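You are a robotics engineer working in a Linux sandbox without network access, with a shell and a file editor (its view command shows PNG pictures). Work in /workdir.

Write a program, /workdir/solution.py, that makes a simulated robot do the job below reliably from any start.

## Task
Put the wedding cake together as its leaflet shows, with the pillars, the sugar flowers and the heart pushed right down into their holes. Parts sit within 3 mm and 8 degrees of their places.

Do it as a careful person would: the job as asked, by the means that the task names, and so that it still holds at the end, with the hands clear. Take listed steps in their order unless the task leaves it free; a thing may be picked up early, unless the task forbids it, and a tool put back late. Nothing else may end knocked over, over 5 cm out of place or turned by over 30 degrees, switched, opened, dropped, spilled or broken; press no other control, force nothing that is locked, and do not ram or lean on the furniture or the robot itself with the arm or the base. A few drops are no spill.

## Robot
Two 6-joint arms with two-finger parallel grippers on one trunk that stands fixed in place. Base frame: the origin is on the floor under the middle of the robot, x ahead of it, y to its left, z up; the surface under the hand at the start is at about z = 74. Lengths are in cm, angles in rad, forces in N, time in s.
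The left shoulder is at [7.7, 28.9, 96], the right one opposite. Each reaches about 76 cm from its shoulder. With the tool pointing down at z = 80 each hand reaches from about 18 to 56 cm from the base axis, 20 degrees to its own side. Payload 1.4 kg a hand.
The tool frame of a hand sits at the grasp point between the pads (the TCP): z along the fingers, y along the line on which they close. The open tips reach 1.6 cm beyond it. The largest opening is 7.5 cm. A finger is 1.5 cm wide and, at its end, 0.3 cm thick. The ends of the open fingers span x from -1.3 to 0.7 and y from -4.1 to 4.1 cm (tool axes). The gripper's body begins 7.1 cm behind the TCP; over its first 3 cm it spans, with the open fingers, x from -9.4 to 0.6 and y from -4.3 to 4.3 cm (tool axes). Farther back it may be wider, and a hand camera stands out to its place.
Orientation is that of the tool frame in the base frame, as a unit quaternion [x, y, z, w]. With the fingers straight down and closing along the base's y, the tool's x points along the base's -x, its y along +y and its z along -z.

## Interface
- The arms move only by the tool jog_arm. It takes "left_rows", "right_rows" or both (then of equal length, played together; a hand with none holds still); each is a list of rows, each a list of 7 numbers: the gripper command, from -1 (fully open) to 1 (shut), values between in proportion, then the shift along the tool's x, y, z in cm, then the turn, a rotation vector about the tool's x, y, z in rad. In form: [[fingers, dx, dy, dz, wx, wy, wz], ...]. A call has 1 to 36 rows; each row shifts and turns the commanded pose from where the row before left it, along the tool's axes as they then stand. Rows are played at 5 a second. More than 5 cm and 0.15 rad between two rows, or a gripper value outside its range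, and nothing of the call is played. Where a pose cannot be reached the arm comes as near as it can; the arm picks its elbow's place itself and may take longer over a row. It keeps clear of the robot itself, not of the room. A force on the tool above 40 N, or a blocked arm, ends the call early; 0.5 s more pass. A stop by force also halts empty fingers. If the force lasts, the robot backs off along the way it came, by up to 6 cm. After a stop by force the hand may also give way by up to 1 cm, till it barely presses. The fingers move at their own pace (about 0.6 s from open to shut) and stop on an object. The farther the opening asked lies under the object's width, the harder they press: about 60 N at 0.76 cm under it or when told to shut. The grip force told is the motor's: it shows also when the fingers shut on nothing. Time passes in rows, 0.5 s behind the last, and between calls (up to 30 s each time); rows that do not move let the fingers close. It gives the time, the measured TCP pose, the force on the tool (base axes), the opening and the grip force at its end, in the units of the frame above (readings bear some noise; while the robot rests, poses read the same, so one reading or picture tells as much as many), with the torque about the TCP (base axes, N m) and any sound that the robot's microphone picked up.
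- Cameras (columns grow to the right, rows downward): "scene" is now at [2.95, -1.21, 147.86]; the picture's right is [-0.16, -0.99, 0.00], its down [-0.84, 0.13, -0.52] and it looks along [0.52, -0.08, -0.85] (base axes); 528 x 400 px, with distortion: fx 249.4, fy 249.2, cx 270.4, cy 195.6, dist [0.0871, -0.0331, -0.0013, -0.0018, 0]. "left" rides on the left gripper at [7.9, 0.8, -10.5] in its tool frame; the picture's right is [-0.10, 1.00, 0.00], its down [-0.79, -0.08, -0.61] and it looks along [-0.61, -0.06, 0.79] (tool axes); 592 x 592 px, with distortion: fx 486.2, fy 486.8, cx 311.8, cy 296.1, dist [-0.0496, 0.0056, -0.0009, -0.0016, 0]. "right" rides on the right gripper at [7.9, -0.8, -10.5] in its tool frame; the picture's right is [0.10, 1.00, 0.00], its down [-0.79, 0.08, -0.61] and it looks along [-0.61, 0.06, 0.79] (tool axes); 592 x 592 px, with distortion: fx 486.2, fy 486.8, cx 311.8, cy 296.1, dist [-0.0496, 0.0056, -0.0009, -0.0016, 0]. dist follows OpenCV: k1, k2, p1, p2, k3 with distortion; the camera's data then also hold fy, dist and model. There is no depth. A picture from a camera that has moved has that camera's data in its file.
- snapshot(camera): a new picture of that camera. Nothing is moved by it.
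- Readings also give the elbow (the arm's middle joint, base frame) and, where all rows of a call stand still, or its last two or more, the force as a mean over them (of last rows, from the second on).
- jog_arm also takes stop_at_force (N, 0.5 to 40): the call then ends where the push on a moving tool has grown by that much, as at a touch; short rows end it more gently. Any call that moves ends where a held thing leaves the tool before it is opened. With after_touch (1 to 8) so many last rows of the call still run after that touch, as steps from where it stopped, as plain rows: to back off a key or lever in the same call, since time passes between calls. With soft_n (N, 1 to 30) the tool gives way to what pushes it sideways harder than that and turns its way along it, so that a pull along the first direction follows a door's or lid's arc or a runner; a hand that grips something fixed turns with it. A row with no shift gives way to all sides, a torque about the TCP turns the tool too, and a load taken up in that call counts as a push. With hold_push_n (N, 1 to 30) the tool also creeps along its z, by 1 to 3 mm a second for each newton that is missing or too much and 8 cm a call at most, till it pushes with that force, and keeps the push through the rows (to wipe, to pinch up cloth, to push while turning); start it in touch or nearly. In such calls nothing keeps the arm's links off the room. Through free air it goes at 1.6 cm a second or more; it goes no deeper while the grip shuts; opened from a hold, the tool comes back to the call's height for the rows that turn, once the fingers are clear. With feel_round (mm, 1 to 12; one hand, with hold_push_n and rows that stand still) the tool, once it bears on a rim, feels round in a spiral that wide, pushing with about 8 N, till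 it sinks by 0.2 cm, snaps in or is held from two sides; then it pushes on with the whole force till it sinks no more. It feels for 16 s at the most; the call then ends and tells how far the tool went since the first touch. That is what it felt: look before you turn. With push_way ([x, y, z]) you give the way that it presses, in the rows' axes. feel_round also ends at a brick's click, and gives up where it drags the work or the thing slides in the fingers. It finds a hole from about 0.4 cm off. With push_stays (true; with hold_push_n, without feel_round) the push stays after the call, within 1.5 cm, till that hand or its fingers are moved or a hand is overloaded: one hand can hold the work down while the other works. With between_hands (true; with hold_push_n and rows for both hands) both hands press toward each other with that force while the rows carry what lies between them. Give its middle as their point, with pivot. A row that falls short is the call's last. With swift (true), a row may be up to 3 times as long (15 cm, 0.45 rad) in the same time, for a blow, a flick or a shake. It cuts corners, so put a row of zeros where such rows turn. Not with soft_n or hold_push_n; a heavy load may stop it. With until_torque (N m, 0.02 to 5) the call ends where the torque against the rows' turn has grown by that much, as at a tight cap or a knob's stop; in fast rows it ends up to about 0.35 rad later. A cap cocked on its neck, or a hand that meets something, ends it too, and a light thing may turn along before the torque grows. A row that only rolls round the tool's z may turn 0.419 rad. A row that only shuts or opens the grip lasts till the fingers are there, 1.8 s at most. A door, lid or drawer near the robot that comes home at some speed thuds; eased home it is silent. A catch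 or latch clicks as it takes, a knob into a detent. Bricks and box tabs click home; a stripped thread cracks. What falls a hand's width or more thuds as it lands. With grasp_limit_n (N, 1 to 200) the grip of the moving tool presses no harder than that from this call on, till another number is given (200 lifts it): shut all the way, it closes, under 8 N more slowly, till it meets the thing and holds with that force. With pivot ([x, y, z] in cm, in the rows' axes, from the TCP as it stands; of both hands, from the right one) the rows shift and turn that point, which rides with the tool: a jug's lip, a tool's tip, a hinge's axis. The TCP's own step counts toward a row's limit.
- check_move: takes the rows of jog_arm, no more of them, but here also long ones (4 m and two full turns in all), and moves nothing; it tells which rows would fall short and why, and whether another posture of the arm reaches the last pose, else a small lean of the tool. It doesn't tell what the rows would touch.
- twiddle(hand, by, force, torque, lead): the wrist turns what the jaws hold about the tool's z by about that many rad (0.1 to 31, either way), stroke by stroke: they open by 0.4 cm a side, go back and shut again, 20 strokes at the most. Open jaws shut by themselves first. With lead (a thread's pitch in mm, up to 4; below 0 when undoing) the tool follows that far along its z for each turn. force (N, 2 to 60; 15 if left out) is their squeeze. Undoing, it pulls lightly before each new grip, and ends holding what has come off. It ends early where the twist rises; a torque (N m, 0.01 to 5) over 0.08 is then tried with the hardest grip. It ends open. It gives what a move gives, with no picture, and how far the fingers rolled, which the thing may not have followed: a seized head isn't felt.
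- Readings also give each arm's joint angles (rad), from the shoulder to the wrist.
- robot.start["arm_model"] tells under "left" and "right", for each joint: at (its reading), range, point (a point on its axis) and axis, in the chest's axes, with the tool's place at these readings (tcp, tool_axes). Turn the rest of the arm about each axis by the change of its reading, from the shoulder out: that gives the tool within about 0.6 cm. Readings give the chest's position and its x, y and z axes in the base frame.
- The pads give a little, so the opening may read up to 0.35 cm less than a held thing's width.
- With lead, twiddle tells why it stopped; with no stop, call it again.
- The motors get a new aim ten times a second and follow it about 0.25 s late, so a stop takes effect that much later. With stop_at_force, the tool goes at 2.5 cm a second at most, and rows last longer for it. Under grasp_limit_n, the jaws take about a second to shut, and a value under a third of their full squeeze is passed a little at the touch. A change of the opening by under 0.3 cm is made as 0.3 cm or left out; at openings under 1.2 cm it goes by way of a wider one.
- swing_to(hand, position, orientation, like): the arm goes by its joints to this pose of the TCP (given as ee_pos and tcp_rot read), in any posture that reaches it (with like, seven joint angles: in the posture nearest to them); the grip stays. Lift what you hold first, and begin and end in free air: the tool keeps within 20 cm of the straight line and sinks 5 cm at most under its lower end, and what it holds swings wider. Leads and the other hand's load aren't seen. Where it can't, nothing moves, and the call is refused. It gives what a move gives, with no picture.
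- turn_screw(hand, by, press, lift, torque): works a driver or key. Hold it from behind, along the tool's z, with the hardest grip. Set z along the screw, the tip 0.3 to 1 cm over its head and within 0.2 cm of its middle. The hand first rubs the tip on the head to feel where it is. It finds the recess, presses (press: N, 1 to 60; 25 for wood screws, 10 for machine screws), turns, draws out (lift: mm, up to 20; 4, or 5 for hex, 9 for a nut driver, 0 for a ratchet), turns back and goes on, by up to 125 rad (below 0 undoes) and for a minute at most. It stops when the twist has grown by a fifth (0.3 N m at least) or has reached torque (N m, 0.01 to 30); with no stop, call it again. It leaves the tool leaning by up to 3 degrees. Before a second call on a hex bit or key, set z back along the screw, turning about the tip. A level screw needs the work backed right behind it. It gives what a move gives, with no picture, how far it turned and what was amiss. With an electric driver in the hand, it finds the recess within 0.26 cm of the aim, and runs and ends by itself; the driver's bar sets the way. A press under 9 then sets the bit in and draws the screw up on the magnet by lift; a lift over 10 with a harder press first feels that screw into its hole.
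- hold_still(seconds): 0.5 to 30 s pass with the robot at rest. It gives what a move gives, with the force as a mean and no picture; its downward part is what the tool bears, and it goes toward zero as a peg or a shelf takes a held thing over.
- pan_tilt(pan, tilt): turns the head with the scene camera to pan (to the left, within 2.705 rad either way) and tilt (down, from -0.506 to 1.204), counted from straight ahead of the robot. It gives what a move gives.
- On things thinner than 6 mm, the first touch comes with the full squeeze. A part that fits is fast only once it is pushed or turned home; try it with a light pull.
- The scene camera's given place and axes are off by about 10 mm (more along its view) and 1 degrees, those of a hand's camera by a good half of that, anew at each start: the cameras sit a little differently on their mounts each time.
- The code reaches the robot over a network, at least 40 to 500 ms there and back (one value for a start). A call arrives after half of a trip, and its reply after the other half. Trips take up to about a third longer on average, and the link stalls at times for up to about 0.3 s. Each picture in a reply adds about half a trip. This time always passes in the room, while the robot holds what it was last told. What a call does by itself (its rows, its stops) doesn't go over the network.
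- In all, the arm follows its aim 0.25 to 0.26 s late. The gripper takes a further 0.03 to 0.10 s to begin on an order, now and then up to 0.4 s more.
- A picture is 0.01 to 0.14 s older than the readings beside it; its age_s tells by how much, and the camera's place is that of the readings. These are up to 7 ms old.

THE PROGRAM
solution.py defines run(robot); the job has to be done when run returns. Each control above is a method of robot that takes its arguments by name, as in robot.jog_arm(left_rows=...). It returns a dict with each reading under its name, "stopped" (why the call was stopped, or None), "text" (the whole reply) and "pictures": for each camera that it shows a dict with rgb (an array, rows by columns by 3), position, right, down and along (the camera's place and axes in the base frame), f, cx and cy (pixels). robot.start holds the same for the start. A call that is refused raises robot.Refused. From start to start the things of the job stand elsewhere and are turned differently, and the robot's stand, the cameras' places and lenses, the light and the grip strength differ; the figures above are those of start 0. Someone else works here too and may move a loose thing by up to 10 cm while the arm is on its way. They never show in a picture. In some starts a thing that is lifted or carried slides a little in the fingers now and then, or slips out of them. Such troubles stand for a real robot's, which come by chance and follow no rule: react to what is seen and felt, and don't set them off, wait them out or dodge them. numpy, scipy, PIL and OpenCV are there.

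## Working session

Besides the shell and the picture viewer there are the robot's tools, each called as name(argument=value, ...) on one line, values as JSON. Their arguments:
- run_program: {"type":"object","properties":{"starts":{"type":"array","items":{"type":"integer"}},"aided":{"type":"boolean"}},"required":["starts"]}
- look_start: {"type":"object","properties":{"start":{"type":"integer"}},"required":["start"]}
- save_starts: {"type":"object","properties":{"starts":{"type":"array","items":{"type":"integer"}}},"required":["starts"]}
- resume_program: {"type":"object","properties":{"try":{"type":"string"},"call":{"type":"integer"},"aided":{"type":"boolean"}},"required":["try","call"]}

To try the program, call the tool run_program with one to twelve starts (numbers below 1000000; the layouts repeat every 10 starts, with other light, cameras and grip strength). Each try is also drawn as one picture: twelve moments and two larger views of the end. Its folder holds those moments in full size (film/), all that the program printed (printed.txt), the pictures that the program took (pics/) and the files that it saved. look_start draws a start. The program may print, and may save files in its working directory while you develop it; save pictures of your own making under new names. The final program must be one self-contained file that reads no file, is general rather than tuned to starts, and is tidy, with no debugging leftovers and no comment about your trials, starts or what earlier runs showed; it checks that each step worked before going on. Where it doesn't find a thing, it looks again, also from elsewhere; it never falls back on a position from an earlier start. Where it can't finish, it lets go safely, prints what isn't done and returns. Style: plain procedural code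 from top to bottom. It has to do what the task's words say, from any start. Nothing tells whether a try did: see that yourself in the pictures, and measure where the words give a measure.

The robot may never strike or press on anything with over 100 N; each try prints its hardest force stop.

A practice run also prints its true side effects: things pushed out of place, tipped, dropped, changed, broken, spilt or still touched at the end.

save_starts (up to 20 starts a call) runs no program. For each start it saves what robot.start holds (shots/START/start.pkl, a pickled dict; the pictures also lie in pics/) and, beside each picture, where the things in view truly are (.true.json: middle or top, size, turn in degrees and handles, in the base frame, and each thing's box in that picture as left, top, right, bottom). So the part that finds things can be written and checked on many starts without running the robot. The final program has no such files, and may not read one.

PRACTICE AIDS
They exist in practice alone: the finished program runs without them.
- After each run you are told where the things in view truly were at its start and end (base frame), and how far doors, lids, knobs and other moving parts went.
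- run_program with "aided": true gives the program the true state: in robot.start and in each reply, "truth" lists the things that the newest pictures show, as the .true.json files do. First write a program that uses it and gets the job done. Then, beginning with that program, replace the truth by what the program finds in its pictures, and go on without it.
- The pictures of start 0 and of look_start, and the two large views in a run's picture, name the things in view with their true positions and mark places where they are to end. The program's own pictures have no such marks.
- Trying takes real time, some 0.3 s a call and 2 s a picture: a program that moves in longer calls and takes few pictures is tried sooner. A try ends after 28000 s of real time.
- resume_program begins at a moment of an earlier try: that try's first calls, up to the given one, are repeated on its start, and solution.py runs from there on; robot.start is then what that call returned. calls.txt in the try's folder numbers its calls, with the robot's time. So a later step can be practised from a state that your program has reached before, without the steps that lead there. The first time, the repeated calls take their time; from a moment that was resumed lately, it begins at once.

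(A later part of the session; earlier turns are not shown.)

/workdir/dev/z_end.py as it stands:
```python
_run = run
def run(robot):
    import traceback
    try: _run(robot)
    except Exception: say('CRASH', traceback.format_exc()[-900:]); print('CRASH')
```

```bash
cd /workdir; ls dev; wc -l dev/c*.py dev/x_dev.py dev/z_end.py; cat dev/c1_kin.py dev/c15_parts.py dev/c2_move.py
```

```text
c15_parts.py
c1_kin.py
c2_move.py
c3_cal.py
c4_plan.py
c55_see.py
c5_grasp.py
c6_start.py
c7_aim.py
c85_seat.py
c8_fetch.py
c9_run.py
e30.py
e31.py
ed.py
layouts.pkl
lg
mock.py
o
off.py
old
x_dev.py
z_end.py
   71 dev/c15_parts.py
  157 dev/c1_kin.py
  177 dev/c2_move.py
  121 dev/c3_cal.py
  171 dev/c4_plan.py
  255 dev/c55_see.py
   83 dev/c5_grasp.py
  107 dev/c6_start.py
   79 dev/c7_aim.py
  148 dev/c85_seat.py
  175 dev/c8_fetch.py
   29 dev/c9_run.py
   61 dev/x_dev.py
    5 dev/z_end.py
 1639 total
from itertools import combinations
from types import SimpleNamespace as Record

import cv2
import numpy as np
from scipy.optimize import least_squares
from scipy.spatial.transform import Rotation

# Lengths are in cm, angles in rad, forces in N.

HANDS = ("left", "right")
UP = np.array([0.0, 0.0, 1.0])
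TABLE_Z = 74.0
HEADINGS = np.radians(np.arange(0, 360, 10.0))

# The arm: shoulder offset, upper arm, forearm, wrist link, and the TCP as seen from the wrist.
SHOULDER, UPPER_ARM, FOREARM, WRIST = 2.0, 26.4, 25.225, 7.4
TOOL = np.array([4.4, 0.0, 16.63])
ELBOW_BEND = 0.2402
JOINT_LOW = np.array([-2.4, -1.535, 0.0, -1.296, -1.536, -2.059])
JOINT_HIGH = np.array([2.4, 2.059, 2.814, 1.776, 1.536, 2.059])
STIFFNESS = np.array([80.0, 80.0, 80.0, 10.0, 10.0, 10.0])
FRICTION = np.array([0.006, 0.017, 0.010, 0.014, 0.014, 0.012])  # how far a joint trails its command
FINGERTIP = np.array([0.48, 3.97, 1.6])

# The errors that calibration finds for each arm: name, count and expected size.
ERRORS = (("cam_shift", [0.7] * 3), ("cam_turn", [0.01] * 3), ("zero", [0.006, 0.008, 0.007, 0.045, 0.03, 0.045]),
          ("sag", [1e-6, 0.003, 0.004, 0.006, 0.006, 1e-6]), ("play", [0.001] * 6),
          ("base_shift", [0.25] * 3), ("base_turn", [0.004] * 2))
ERROR_SIZE = np.concatenate([size for _, size in ERRORS])
USUAL_PLAY = np.array([0.0024, 0.0014, 0.0006, 0.0009, 0.001, 0.002])


def unit(v):
    v = np.asarray(v, float)
    return v / np.maximum(np.linalg.norm(v, axis=-1, keepdims=True), 1e-9)


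def norm(v):
    return np.linalg.norm(v, axis=-1)


def turn(axis, angle):
    """Rotation matrices about the x (0), y (1) or z (2) axis."""
    angle = np.asarray(angle, float)
    i, j = (axis + 1) % 3, (axis + 2) % 3
    m = np.zeros(angle.shape + (3, 3))
    m[..., axis, axis] = 1
    m[..., i, i] = m[..., j, j] = np.cos(angle)
    m[..., j, i] = np.sin(angle)
    m[..., i, j] = -m[..., j, i]
    return m


def rotation(vector):
    return Rotation.from_rotvec(vector).as_matrix()


def rotvec(matrix):
    return Rotation.from_matrix(matrix).as_rotvec()


def apply(matrices, vectors):
    return (matrices @ np.asarray(vectors, float)[..., None])[..., 0]


def leaning(heading, lean, roll=0.0):
    """The tool pointing down, tipped by `lean` toward the compass direction `heading`."""
    return turn(2, heading) @ turn(1, np.pi - np.asarray(lean)) @ turn(2, roll)


def chain(arm, q):
    """Nominal tool pose, joint points and joint axes for joint angles q (..., 6)."""
    r1 = turn(2, q[..., 0])
    r2 = r1 @ turn(1, q[..., 1])
    r3 = r2 @ turn(1, q[..., 2])
    r4 = r3 @ turn(1, q[..., 3])
    rot = r4 @ turn(0, q[..., 4]) @ turn(2, q[..., 5])
    shoulder = arm.base + SHOULDER * r1[..., 0]
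    elbow = shoulder + UPPER_ARM * r2[..., 2]
    knuckle = elbow + FOREARM * r3[..., 2]
    wrist = knuckle + WRIST * r4[..., 2]
    points = np.stack([arm.base + 0 * wrist, shoulder, elbow, knuckle, wrist, wrist], -2)
    axes = np.stack([r1[..., 2], r1[..., 1], r1[..., 1], r1[..., 1], r4[..., 0], rot[..., 2]], -2)
    return wrist + rot @ TOOL, rot, points, axes


def nominal_joints(arm, pos, rot):
    """Joint angles for nominal tool poses; NaN where the arm is too short."""
    w = pos - rot @ TOOL - arm.base
    q0 = np.arctan2(w[..., 1], w[..., 0])
    m = turn(2, -q0) @ rot
    pitch = (np.arctan2(m[..., 0, 2], m[..., 2, 2]) + 1) % (2 * np.pi) - 1
    r = np.hypot(w[..., 0], w[..., 1]) - SHOULDER - WRIST * np.sin(pitch)
    z = w[..., 2] - WRIST * np.cos(pitch)
    c = (r * r + z * z - UPPER_ARM ** 2 - FOREARM ** 2) / (2 * UPPER_ARM * FOREARM)
    q2 = np.where(np.abs(c) <= 1.003, np.arccos(np.clip(c, -1, 1)), np.nan)
    q1 = np.arctan2(r, z) - np.arctan2(FOREARM * np.sin(q2), UPPER_ARM + FOREARM * np.cos(q2))
    return np.stack([q0, q1, q2, pitch - q1 - q2, np.arcsin(np.clip(-m[..., 1, 2], -1, 1)),
                     np.arctan2(m[..., 1, 0], m[..., 1, 1])], -1)


def joint_room(q):
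    """How far the nearest joint is from its limit; negative out of reach."""
    return np.nan_to_num(np.minimum(q - JOINT_LOW, JOINT_HIGH - q).min(-1), nan=-9.0)


def weight_torque(points, axes, middle, weight):
    """The torque (N m) on each joint from a weight that hangs at `middle`."""
    lever = middle[..., None, :] - points
    return 0.01 * weight * (lever[..., 0] * axes[..., 1] - lever[..., 1] * axes[..., 0])


def gravity_torque(arm, q):
    pos, rot, points, axes = chain(arm, q)
    middles = [(points[..., i, :] + points[..., i + 1, :]) / 2 for i in (1, 2, 3)]
    middles += [points[..., 4, :] + reach * rot[..., 2] for reach in (1.0, 6.5)] + [pos]
    return sum((np.arange(6) <= link + 1) * weight_torque(points, axes, middle, weight)
               for link, (weight, middle) in enumerate(zip((12.8, 8.8, 4.4, 3.4, 7.8, arm.weight), middles)))


def set_errors(arm, values):
    arm.errors = values
    parts = np.split(values, np.cumsum([len(size) for _, size in ERRORS])[:-1])
    for (name, _), part in zip(ERRORS, parts):
        setattr(arm, name, part)
    arm.base_rot = rotation([*arm.base_turn, 0])
    arm.cam_pos = arm.mount_pos + arm.cam_shift
    arm.cam_rot = arm.mount_rot @ rotation(arm.cam_turn)


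def true_pose(arm, q, heading=0.0, torque=None):
    """Where the tool really is at motor readings q, after the joints last moved by `heading`."""
    torque = gravity_torque(arm, q) if torque is None else torque
    pos, rot = chain(arm, q + arm.zero + arm.sag * torque - (USUAL_PLAY + arm.play) * heading)[:2]
    return arm.base + arm.base_shift + (pos - arm.base) @ arm.base_rot.T, arm.base_rot @ rot


def joints_for(arm, pos, rot):
    """The motor readings at which the tool really has this pose."""
    pos = arm.base + (pos - arm.base - arm.base_shift) @ arm.base_rot
    q = nominal_joints(arm, pos, arm.base_rot.T @ rot) - arm.zero
    return q - arm.sag * gravity_torque(arm, q)


def make_arm(start, hand):
    side = 1 if hand == "left" else -1
    along = unit([-0.609, -0.0597 * side, 0.791])
    right = unit(np.cross(np.cross(along, [-0.0977 * side, 0.9952, 0]), along))
    first, second = start["arm_model"][hand]["point"][:2]
    arm = Record(name=hand, side=side, base=np.array([*first[:2], second[2]]) + start["chest position"],
                 mount_pos=np.array([7.92, 0.79 * side, -10.47]),
                 mount_rot=np.column_stack([right, np.cross(along, right), along]),
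                 q=None, heading=np.zeros(6), grip=-1.0, sights=[], tips=None, load=None, weight=0.0,
                 stiction=FRICTION.copy())
    set_errors(arm, np.zeros(len(ERROR_SIZE)))
    return arm


# ---------------------------------------------------------------- the parts

GREEN, BLUE, WHITE, WOOD, LEAF, YELLOW, PINK, RED, DARK = 2 ** np.arange(9)
PINCH = np.array([-0.15, 0.0, 1.0])  # the point between the pads at which parts are held


def ring(radius, degrees):
    return radius * np.column_stack([np.cos(np.radians(degrees)), np.sin(np.radians(degrees)), np.zeros(len(degrees))])


def turned(*profile):
    """Points on a body of revolution, from its (height, radius) pairs."""
    return np.vstack([ring(radius, np.arange(0, 360, 22.5)) + height * UP for height, radius in profile])


def flower(name, count, colour, radius, height, grip):
    head = turned(*[(2.3 + (height - 2.3) * h, radius * r) for h, r in
                    ((0, 0.4), (0.18, 0.78), (0.42, 1), (0.68, 0.95), (0.88, 0.68), (1, 0.3))])
    return Record(name=name, count=count, shape=((0, 2.4, 0.25), (2.4, height, radius)), grip=grip, width=2 * radius,
                  depth=2.4, stem=(0.25, 1.4), capture=0.16, squeeze=40, lean=0.5, headings=HEADINGS, middle=(2.3 + height) / 2,
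                  spot=(colour | LEAF, radius, (75.2, 76.2, 77.4, 78.2)),
                  looks=((colour, head), (WHITE, turned((0, 0.25), (2.0, 0.25))),
                         (LEAF, turned((2.15, 0.3), (2.45, 0.55 * radius)))))


# shape: cylinders (from, to, radius) above the foot, the last of which is gripped, at height `grip`.
# depth: how far it goes into or over its place. lean, headings: how the hand best leans on it, and from which sides.
# spot: the colour, radius and levels at which its `middle` is searched. looks: convex pieces and their colours.
LARGE_ROSE = flower("large rose", 1, RED, 2.05, 5.4, 3.9)
ROSE = flower("rose", 6, PINK, 1.35, 4.4, 3.55)
BUD = flower("rosebud", 3, YELLOW, 1.15, 4.1, 3.45)
HEART_EDGE = ((0.3, 2.4), (1.75, 3.85), (2.05, 4.55), (1.75, 5.3), (1.0, 5.55))
HEART = Record(name="heart", count=1, shape=((0, 2.6, 0.3), (2.6, 5.6, 2.1)), grip=4.6, width=4.1, depth=1.6,
               squeeze=30, lean=0.55, headings=HEADINGS[::18], middle=4.2, spot=(YELLOW, 1.2, (74.8, 79.8)),
               looks=((YELLOW, np.array([(x, side * y, z) for y, z in HEART_EDGE for x in (-0.35, 0.35) for side in (-1, 1)])),
                      (YELLOW, turned((1.6, 0.55), (2.5, 0.55)))))
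PILLAR = Record(name="pillar", count=3, shape=((0, 12.5, 0.8),), grip=9.0, width=1.6, depth=7.0, stem=(0.8, 3.5), capture=0.25, squeeze=40,
                lean=0.3, headings=HEADINGS, middle=8.0, spot=(WHITE, 0.8, (74.8, 82.5)),
                looks=((WHITE, turned((3.0, 0.8), (12.5, 0.8))),))
COLLAR = Record(name="collar", count=3, shape=((0, 1.6, 1.35),), grip=1.3, width=2.7, depth=3.5, squeeze=25,
                lean=0.5, headings=HEADINGS, middle=0.8, spot=(YELLOW, 1.45, (75.0,)),
                looks=((YELLOW, turned((0, 1.35), (1.6, 1.35))), (~YELLOW, turned((0.9, 0.55)))))
MIDDLE_TIER = Record(name="middle tier", count=1, shape=((0, 1.0, 5.0), (1.0, 1.4, 6.9), (1.4, 6.7, 6.1), (6.7, 9.5, 0.6)),
                     grip=7.9, width=1.2, depth=1.0, squeeze=11, lean=0.6, headings=HEADINGS[3::6], middle=4.0,
                     spot=(WHITE | PINK, 6.8, (78.0,)),
                     looks=((WHITE | PINK, turned((1.0, 6.9), (1.4, 6.9), (6.3, 6.1), (6.7, 5.7))),))
TOP_TIER = Record(name="top tier", count=1, shape=((0, 5.2, 2.6),), grip=3.9, width=5.0, depth=2.8, squeeze=4,
                  lean=0.5, headings=HEADINGS, middle=2.6, spot=(WHITE | PINK, 3.0, (76.6,)),
                  looks=((WHITE | PINK, turned((0, 2.75), (4.9, 2.5), (5.2, 2.2))),))
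FLOWERS = (LARGE_ROSE, ROSE, BUD)
KINDS = (MIDDLE_TIER, TOP_TIER, PILLAR, HEART, COLLAR, *FLOWERS)


def make_thing(kind, foot, axis=UP, yaw=0.0):
    return Record(kind=kind, foot=np.array(foot, float), axis=unit(axis), yaw=yaw, seat=None, quality=0.0)


def middle_of(thing):
    return thing.foot + thing.kind.middle * thing.axis


def tipped_to(axis):
    """The least rotation that takes the vertical to this axis."""
    hinge = np.array([-axis[1], axis[0], 0.0])
    return rotation((unit(hinge) if norm(hinge) > 1e-6 else np.array([1.0, 0, 0])) * np.arctan2(norm(hinge), axis[2]))


def frame_of(thing):
    return tipped_to(thing.axis) @ turn(2, thing.yaw)


# ---------------------------------------------------------------- moving and looking

def take_readings(world, reply):
    world.reply = reply
    for arm in world.arms.values():
        q = nominal_joints(arm, np.array(reply[arm.name + "_ee_pos"]),
                           Rotation.from_quat(reply[arm.name + "_tcp_rot"]).as_matrix())
        if arm.q is not None:
            arm.heading = np.where(np.abs(q - arm.q) > 0.004, np.sign(q - arm.q), arm.heading)
        arm.q = q
        arm.pos, arm.rot = true_pose(arm, q, arm.heading)
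        arm.gap = reply[arm.name + "_finger_gap"]
        arm.force = np.array(reply[arm.name + "_force"])


def rows_through(arm, aims, grip):
    """Rows for jog_arm that lead the commanded pose through these joint angles."""
    pos, rot = chain(arm, np.vstack([arm.aim, aims]))[:2]
    back = rot[:-1].transpose(0, 2, 1)
    steps = np.hstack([apply(back, np.diff(pos, axis=0)), rotvec(back @ rot[1:])])
    return [[float(grip), *map(float, step)] for step in steps]


def effort(arm, way):
    """The length of each step of a way through joint angles, in rows at full speed."""
    pos, rot = chain(arm, way)[:2]
    turns = np.arccos(np.clip(((rot[..., :-1, :, :] * rot[..., 1:, :, :]).sum((-1, -2)) - 1) / 2, -1, 1))
    return np.maximum(norm(np.diff(pos, axis=-2)) / 4.8, turns / 0.145)


def spaced(arm, start, aims, longest=1.0):
    """The way from `start` through the joint angles, cut into steps of at most so many rows."""
    out = []
    for aim in aims:
        count = int(8 * effort(arm, np.linspace(start, aim, 9)).max() / longest) + 1
        out.extend(np.linspace(start, aim, count + 1)[1:])
        start = aim
    return np.array(out)


def take_over(world, arm):
    """Make the arm's present pose its commanded one, which is unknown at first and after a stop."""
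    arm.aim = arm.q
    pos, rot = chain(arm, arm.q)[:2]
    try:
        take_readings(world, world.robot.swing_to(hand=arm.name, position=pos.tolist(),
                                                  orientation=Rotation.from_matrix(rot).as_quat().tolist()))
    except world.robot.Refused:
        pass


def play(world, arm, aims, **options):
    """Command the joint angles, one in each row. Tells whether all of them were played."""
    aims = np.clip(aims, JOINT_LOW + 0.005, JOINT_HIGH - 0.005)
    if arm.weight:
        pos, _, points, axes = chain(arm, aims)
        aims = aims - weight_torque(points, axes, pos, arm.weight) / STIFFNESS
    aims = spaced(arm, arm.aim, aims)
    for first in range(0, len(aims), 36):
        part = aims[first:first + 36]
        reply = world.robot.jog_arm(**{arm.name + "_rows": rows_through(arm, part, arm.grip)}, **options)
        arm.aim = part[-1]
        take_readings(world, reply)
        if reply["stopped"] or "out of reach" in reply["text"]:
            take_over(world, arm)
            return False
    return True


def glide(world, arm, aims, speed=0.85):
    """Ease through the joint angles, leading each joint by its friction, and come to rest."""
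    way = np.vstack([arm.q, spaced(arm, arm.q, aims, 0.25)])
    gone = np.concatenate([[0], np.cumsum(effort(arm, way) + 1e-6)])
    count = np.ceil(gone[-1] / speed + 2.2)
    row = np.arange(count)
    pace = np.minimum(1, np.minimum((row + 0.6) / 2.2, (count - row - 0.4) / 3))
    q = np.column_stack([np.interp(np.cumsum(pace) / pace.sum() * gone[-1], gone, joint) for joint in way.T])
    lead = FRICTION * np.clip(np.diff(np.vstack([arm.q, q]), axis=0) / pace[:, None] / 0.003, -1, 1)
    return play(world, arm, np.vstack([q + lead, q[-1] + lead[-1], q[-1]]))


def straight_way(arm, start, goal, count):
    """Joint angles (..., count, 6) on which the tool goes straight from one posture to another."""
    (p, r), (p_goal, r_goal) = chain(arm, start)[:2], chain(arm, goal)[:2]
    share = np.linspace(0, 1, count)[:, None]
    turns = rotvec(np.nan_to_num(np.swapaxes(r, -1, -2) @ r_goal).reshape(-1, 3, 3)).reshape(p.shape)
    steps = rotation((turns[..., None, :] * share).reshape(-1, 3)).reshape(p.shape[:-1] + (count, 3, 3))
    return nominal_joints(arm, p[..., None, :] + (p_goal - p)[..., None, :] * share, r[..., None, :, :] @ steps)


def slide(world, arm, pos, rot, speed=0.5):
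    """Go straight to a pose, or as far toward it as the arm reaches."""
    goal = joints_for(arm, pos, rot)
    if joint_room(goal) < 0:
        share = np.linspace(0, 1, 12)[:, None]
        way = joints_for(arm, arm.pos + share * (pos - arm.pos), rot)
        goal = np.vstack([arm.q, way[joint_room(way) > 0]])[-1]
    way = straight_way(arm, arm.q, goal, 7)[1:]
    return glide(world, arm, np.vstack([way[joint_room(way) > 0], goal]), speed)


def levers(arm, point):
    """How far a point of the tool goes for a turn of each joint, (3, 6)."""
    pos, rot, points, axes = chain(arm, arm.q + arm.zero)
    return np.cross(axes, pos + rot @ point - points).T


def nudge(world, arm, point, target, within=0.06, height_within=0.2, tries=6):
    """Bring a point of the tool right to a target by short pulses that overcome the joints' stiction."""
    for attempt in range(tries + 1):
        miss = target - arm.pos - arm.rot @ point
        if attempt == tries or norm(miss[:2]) < within and abs(miss[2]) < height_within:
            return miss
        lever, start, wanted = levers(arm, point), arm.q, np.zeros(6)
        if abs(miss[2]) > height_within:
            wanted[[1, 3, 4]] = np.linalg.solve(lever[:, [1, 3, 4]], miss)
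        else:
            wanted[[3, 4]] = np.linalg.solve(lever[:2, [3, 4]], miss[:2])
        wanted = np.clip(wanted, -0.06, 0.06) * (np.abs(wanted) * norm(lever.T) > within / 2)
        far, way = np.abs(wanted) > 0.012, np.sign(wanted)
        play(world, arm, [start + way * arm.stiction + wanted * np.where(far, 1.2, 2.2),
                          start + wanted + far * way * arm.stiction * 0.8, start + wanted])
        short = np.clip(way * (wanted - (arm.q - start)), -0.004, 0.004)
        arm.stiction = np.clip(arm.stiction + 0.7 * short, 0.5 * FRICTION, 2.2 * FRICTION)


def set_opening(world, arm, gap, squeeze=None):
    arm.grip = float(np.clip(1 - 2 * gap / 7.5, -1, 1))
    play(world, arm, [arm.q], **({} if squeeze is None else {"grasp_limit_n": squeeze}))


def look(world, arm=None):
    """A new picture from this arm's camera, or from the head's, with the camera's corrected pose."""
    name = arm.name if arm else "scene"
    shot = world.robot.snapshot(camera=name)["pictures"][name]
    view = Record(arm=arm, rgb=np.asarray(shot["rgb"]), colours=None, dist=np.array(shot.get("dist", np.zeros(5)), float),
                  matrix=np.array([[shot["f"], 0, shot["cx"]], [0, shot.get("fy", shot["f"]), shot["cy"]], [0, 0, 1]]),
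                  pos=np.array(shot["position"], float), rot=np.column_stack([shot["right"], shot["down"], shot["along"]]))
    if arm:
        rot = view.rot @ arm.mount_rot.T
        view.q = nominal_joints(arm, view.pos - rot @ arm.mount_pos, rot)
        view.heading, view.gap = arm.heading, arm.gap
        place_view(view)
    return view


def place_view(view):
    view.tool_pos, view.tool_rot = true_pose(view.arm, view.q, view.heading)
    view.pos = view.tool_pos + view.tool_rot @ view.arm.cam_pos
    view.rot = view.tool_rot @ view.arm.cam_rot


def project(view, points):
    """Pixels of base-frame points (..., 3)."""
    local = (np.asarray(points, float) - view.pos) @ view.rot
    depth = np.maximum(local[..., 2], 0.5)
    x, y = np.clip(local[..., 0] / depth, -1.6, 1.6), np.clip(local[..., 1] / depth, -1.6, 1.6)
    k1, k2, p1, p2, k3 = view.dist
    r2 = x * x + y * y
    gain = 1 + r2 * (k1 + r2 * (k2 + r2 * k3))
    u = x * gain + 2 * p1 * x * y + p2 * (r2 + 2 * x * x)
    v = y * gain + p1 * (r2 + 2 * y * y) + 2 * p2 * x * y
    return np.stack([view.matrix[0, 0] * u + view.matrix[0, 2], view.matrix[1, 1] * v + view.matrix[1, 2]], -1)


def straighten(view, pixels):
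    """Pixels as points (x, y, 1) in the camera's frame."""
    flat = cv2.undistortPoints(np.asarray(pixels, float).reshape(-1, 1, 2), view.matrix, view.dist)
    return np.hstack([flat[:, 0], np.ones((len(flat), 1))])


def on_level(view, pixels, z):
    """Where the rays through these pixels meet the level plane at height z."""
    rays = straighten(view, pixels) @ view.rot.T
    return view.pos + rays * (z - view.pos[2]) / np.minimum(rays[:, 2:], -1e-3)
```

```bash
cd /workdir; cat dev/c4_plan.py dev/c5_grasp.py
```

```text
# ---------------------------------------------------------------- keeping clear

# A finger as rows of balls: z, radius and the x of each ball.
FINGER = ((1.3, 0.3, (-0.3, 0.25)), (0.5, 0.35, (-0.95, -0.3, 0.3)), (-0.5, 0.45, (-1.6, -0.7, 0.25)),
          (-1.8, 0.6, (-2.3, -1.05, 0.15)), (-3.3, 0.8, (-3.1, -1.55, 0.0)), (-5.0, 0.95, (-4.1, -2.05, 0.0)),
          (-6.5, 1.1, (-5.0, -2.5, 0.0)))
PALM = [(x, y, -8.7, 1.9) for x in (-7.8, -5.3, -2.8, -0.3) for y in (-4.3, -1.5, 1.5, 4.3)]
MOTOR = [(-4.4, 0, -12, 3.4), (-4.4, 0, -15.5, 3.6), (-4.4, 0, -19, 3.6)]
BRACKET = [(x, 0, -12, 1.3) for x in (0.5, 3.0, 5.5)]
BODY = [(-6, 0, 0, 20, 46, 2.5, 91.5), (6, 30, 0, 0, 0, 6.5, 102), (6, -30, 0, 0, 0, 6.5, 102)]


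def hand_balls(arm, gap):
    """Balls (x, y, z, radius) that cover a hand, in its tool frame."""
    fingers = [(x, side * (gap / 2 + r), z, r) for z, r, xs in FINGER for x in xs for side in (-1, 1)]
    return np.array(fingers + PALM + MOTOR + BRACKET + [(8.6, 0.8 * arm.side, -11.4, 2.2)])


def arm_balls(arm, q, gap):
    """Middles (..., n, 3) and radii of the balls that cover the whole arm at joint angles q."""
    pos, rot = true_pose(arm, q)
    hand = hand_balls(arm, gap)
    joints = chain(arm, q + arm.zero)[2]
    links = [joints[..., i, :] * (1 - s) + joints[..., i + 1, :] * s
             for i, shares in ((3, (0.5, 1.0)), (2, (0.2, 0.4, 0.6, 0.8, 1.0)), (1, (0.3, 0.55, 0.8, 1.0)))
             for s in shares]
    middles = np.concatenate([pos[..., None, :] + hand[:, :3] @ np.swapaxes(rot, -1, -2), np.stack(links, -2)], -2)
    return middles, np.concatenate([hand[:, 3], np.full(len(links), 4.8)])


def distance_to(solids, points, flat=0.0):
    """From points (or level discs of radius `flat`) to the nearest solid.

    A solid stands on the table: x, y, yaw, half length, half width, rounding and top.
    """
    nearest = points[..., 2] - TABLE_Z
    for x, y, yaw, length, width, rounding, top in solids:
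        dx, dy, c, s = points[..., 0] - x, points[..., 1] - y, np.cos(yaw), np.sin(yaw)
        along, across = np.abs(c * dx + s * dy) - length, np.abs(c * dy - s * dx) - width
        beside = np.hypot(np.maximum(along, 0), np.maximum(across, 0)) - rounding - flat \
            + np.minimum(np.maximum(along, across), 0)
        above = points[..., 2] - top
        nearest = np.minimum(nearest, np.where((beside > 0) & (above > 0), np.hypot(beside, above), np.maximum(beside, above)))
    return nearest


def between_arms(first, second):
    """The gap between sets of balls: the first (..., n, 3), the second (m, 3)."""
    (a, a_radii), (b, b_radii) = first, second
    squares = (a * a).sum(-1)[..., None] + (b * b).sum(-1) - 2 * a @ b.T
    return (np.sqrt(np.maximum(squares, 0)) - a_radii[:, None] - b_radii).min((-1, -2))


def solids_of(world, gripped=None):
    """Everything on the table as solids, but for the piece of a thing that is to be gripped."""
    solids = BODY + [solid for fixture in world.fixtures.values() for solid in fixture]
    for thing in world.things:
        upright, lying = abs(thing.axis[2]), norm(thing.axis[:2])
        for low, high, radius in thing.kind.shape[:-1 if thing is gripped else None]:
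            x, y, z = thing.foot + thing.axis * (low + high) / 2
            half = (high - low) / 2
            solids.append((x, y, np.arctan2(thing.axis[1], thing.axis[0]), half * lying, radius * (1 - upright),
                           radius * upright, z + half * upright + radius * lying))
    return solids


def clearance(world, arm, q, gap=None, gripped=None, loaded=True, alone=False):
    """The room around the arm and its load at joint angles q (..., 6); -9 out of reach."""
    room = np.full(q.shape[:-1], -9.0)
    good = (joint_room(q) > 0.04) & (np.nan_to_num(q[..., 2]) > 0.2)
    if good.any():
        solids = solids_of(world, gripped)
        middles, radii = arm_balls(arm, q[good], arm.gap if gap is None else gap)
        free = (distance_to(solids, middles[:, :-4]) - radii[:-4]).min(-1)
        if loaded and arm.load:
            pos, rot = true_pose(arm, q[good])
            for low, high, radius in arm.load.kind.shape:
                ball = min(radius, (high - low) / 2)
                heights = np.linspace(low + ball, high - ball, int((high - low) / 1.6) + 1)[:, None]
                points = pos[:, None] + (arm.load.foot + heights * arm.load.axis) @ np.swapaxes(rot, -1, -2)
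                free = np.minimum(free, distance_to(solids, points, radius - ball).min(-1) - ball)
        if not alone:
            other = other_arm(world, arm)
            free = np.minimum(free, between_arms((middles, radii), arm_balls(other, other.q, other.gap)) - 3.0)
        room[good] = free
    return room


def other_arm(world, arm):
    return world.arms[HANDS[arm.name == "left"]]


def find_route(world, arm, goal, margin=3.0):
    """Joint angles that lead to the goal with room to spare, a heavy load upright; None if there are none."""
    ends = np.array([arm.q, goal])
    (pos, rot), end_room = chain(arm, ends)[:2], clearance(world, arm, ends)
    stops = ends[:, None] + np.zeros((2, 400, 6))
    spread = np.linspace(0, 1, 400)[:, None]
    for end in (0, 1):
        shift = world.random.uniform([-22, -14, 0], [6, 14, 22], (400, 3)) * spread ** 0.7
        shift += (pos[1 - end] - pos[end]) * world.random.uniform(0, 0.4, (400, 1)) * spread
        tip = turn(1, world.random.uniform(-0.9, 0.2, 400) * spread[:, 0] * (arm.weight == 0))
        stops[end] = nominal_joints(arm, pos[end] + shift, rot[end] @ tip)
    corners = np.stack([arm.q + 0 * stops[0], *stops, goal + 0 * stops[0]], 1)
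    corners = corners[joint_room(corners[:, 1:3]).min(1) > 0.0]
    if arm.weight:
        ways = straight_way(arm, corners[:, :-1], corners[:, 1:], 12).reshape(len(corners), -1, 6)
    else:
        ways = np.linspace(corners[:, :-1], corners[:, 1:], 12, axis=2).reshape(len(corners), -1, 6)
    ways = ways[joint_room(ways[:, 1:]).min(1) > 0.0]
    best, route = -0.9 * margin, None
    for way in ways[np.argsort(effort(arm, ways).sum(1))]:
        way = np.vstack([arm.q, spaced(arm, arm.q, way[1:], 0.45)]) if effort(arm, way).max() > 0.45 else way
        points = chain(arm, way)[0]
        wanted = np.minimum(margin, (np.maximum(end_room, -1) - 0.3 + 0.3 * norm(points[:, None] - pos)).min(1))
        room = clearance(world, arm, way[2:])
        spare = np.where(room < np.minimum(wanted[2:], 0.8), -9, room - wanted[2:]).min()
        if spare > best:
            best, route = spare, way
        if spare > -0.3:
            break
    return route


def travel(world, arm, goal):
    """Go to the joint angles around whatever is in the way. Tells whether the arm got there."""
    route = find_route(world, arm, goal)
    return route is not None and glide(world, arm, route, 0.5 if arm.weight else 0.9)


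def park(world, arm):
    goal = np.array([0.75 * arm.side, -0.3, 1.6, 1.4, 0, 0])
    return norm(arm.q - goal) < 0.1 or travel(world, arm, goal)


def travel_to_best(world, arm, postures, scores):
    """Go to the best of the postures to which there is a way. Gives its number, or None."""
    scores = np.array(scores, float)
    for _ in range(4):
        if not len(scores) or scores.max() < -8:
            break
        best = scores.argmax()
        if travel(world, arm, postures[best]):
            return best
        scores[norm(postures - postures[best]) < 0.25] = -9
    return None


def viewpoints(world, arm, target, near, far, rows=(-0.35, -0.2), count=9000):
    """Postures that put the target in the picture, clear of the fingers, with their lines of sight and distances."""
    random = world.random.uniform
    facing = np.arctan2(*(target - arm.base)[1::-1])
    rots = leaning(facing + random(-2.4, 2.4, count), random(-0.5, 1.6, count), random(-1.8, 1.8, count))
    rays = apply(rots @ arm.cam_rot, unit(random([-0.1, rows[0], 1], [0.1, rows[1], 1], (count, 3))))
    distances = random(near, far, count)
    q = joints_for(arm, target - rays * distances[:, None] - rots @ arm.cam_pos, rots)
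    good = np.flatnonzero((joint_room(q) > 0.08) & (rays[:, 2] < 0))[:1500]
    good = good[clearance(world, arm, q[good]) > 1.8]
    return q[good], rays[good], distances[good]


def open_view(world, arm, target, rays, without=()):
    """How widely the lines of sight to the target pass everything else, the other arm too."""
    back = np.array([1.0, 1.6, 2.3, 3, 4, 5, 6, 7, 8.5, 10, 12, 14, 17, 20])
    points = target - rays[:, None] * back[:, None]
    other = other_arm(world, arm)
    middles, radii = arm_balls(other, other.q, other.gap)
    solids = solids_of(Record(fixtures=world.fixtures, things=[t for t in world.things if not any(t is u for u in without)]))
    return np.minimum(distance_to(solids, points), (norm(points[:, :, None] - middles) - radii).min(-1)).min(-1)


# ---------------------------------------------------------------- choosing postures

SEAT_LEANS = np.radians(np.arange(10, 81, 10.0))


def open_gap(kind):
    return min(kind.width + 1.4, 7.5)


def ease_of(q):
    """A preference for postures away from the joints' limits and from the stretched arm."""
    return np.minimum(joint_room(q), 0.3) + np.minimum(np.nan_to_num(q[..., 2]), 0.7) \
        - 0.1 * np.nan_to_num(np.abs(q[..., 4:])).sum(-1)


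def rate(world, arm, pos, rot, steps, gripped=None):
    """How good many tool poses are over steps of (rise, way back along the fingers, opening); -9 if they won't do."""
    room = np.full(len(pos), 9.0)
    for rise, back, gap in steps:
        live = room > -0.1
        q = joints_for(arm, pos[live] + rise * UP - back * rot[live, :, 2], rot[live])
        room[live] = np.minimum(room[live], clearance(world, arm, q, gap, gripped, loaded=False, alone=True))
    return np.where(room > -0.1, 2 * np.minimum(room, 0.6) + ease_of(joints_for(arm, pos, rot)), -9)


def hold_at(kind, lean):
    """How a part lies in the tool frame when the hand leans on it by so much."""
    axis = -np.array([np.sin(lean), 0, np.cos(lean)])
    return Record(kind=kind, axis=axis, foot=PINCH - kind.grip * axis)


def standing(hold, headings):
    """The tool's orientations in which the held part stands upright."""
    return turn(2, headings) @ tipped_to(hold.axis * [-1, 1, -1]).T @ turn(1, np.pi)


def seat_postures(world, arm, hold, seat):
    """The tool's orientations that stand the held part over its seat, and how good each is."""
    kind, rots = hold.kind, standing(hold, seat.headings)
    steps = ((-kind.depth, 0, kind.width + 0.6), (-kind.depth / 2, 0, kind.width), (0, 0, kind.width),
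             (2.2, 0, kind.width), (-kind.depth, 3.5, kind.width + 0.6))
    return rots, rate(world, arm, seat.point - rots @ hold.foot, rots, steps)


def seat_merits(world, seat):
    """For each hand, how good each of the leans on the part is for this seat."""
    kind = seat.kind
    return {hand: np.array([seat_postures(world, arm, hold_at(kind, lean), seat)[1].max() for lean in SEAT_LEANS])
            - 0.8 * np.abs(SEAT_LEANS - kind.lean) for hand, arm in world.arms.items()}


def grasp_postures(world, arm, thing, leans):
    """The tool's orientations (leans, headings) for gripping a part across its axis, and how good each is."""
    kind = thing.kind
    rots = frame_of(thing) @ leaning(kind.headings, leans[:, None])
    flat = rots.reshape(-1, 3, 3)
    gap = open_gap(kind)
    steps = ((0, 0, gap), (0, 2, gap), (0, 4.5, gap), (lift_for(world, thing), 0, kind.width))
    scores = rate(world, arm, grip_point(thing) - flat @ PINCH, flat, steps, thing)
    return rots, scores.reshape(rots.shape[:2]) - np.abs(rots[..., 2, 1])


def grip_point(thing):
    return thing.foot + thing.kind.grip * thing.axis


def lift_for(world, thing):
    """How far the thing has to be lifted to come clear of its holder."""
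    return 1.5 + max(support_at(world, grip_point(thing) + UP) - thing.foot[2], 0)


def best_grasp(world, thing, merits, leans=SEAT_LEANS):
    """The best way to grip the thing, given each hand's merit at each lean: its score, arm and orientation."""
    best = Record(score=-9.0, thing=thing)
    for hand, merit in merits.items():
        if merit.max() > -4:
            rots, scores = grasp_postures(world, world.arms[hand], thing, leans[merit > -4])
            scores = scores + merit[merit > -4, None]
            if scores.max() > best.score:
                best = Record(score=scores.max(), thing=thing, arm=world.arms[hand], rot=rots.reshape(-1, 3, 3)[scores.argmax()])
    return best
```

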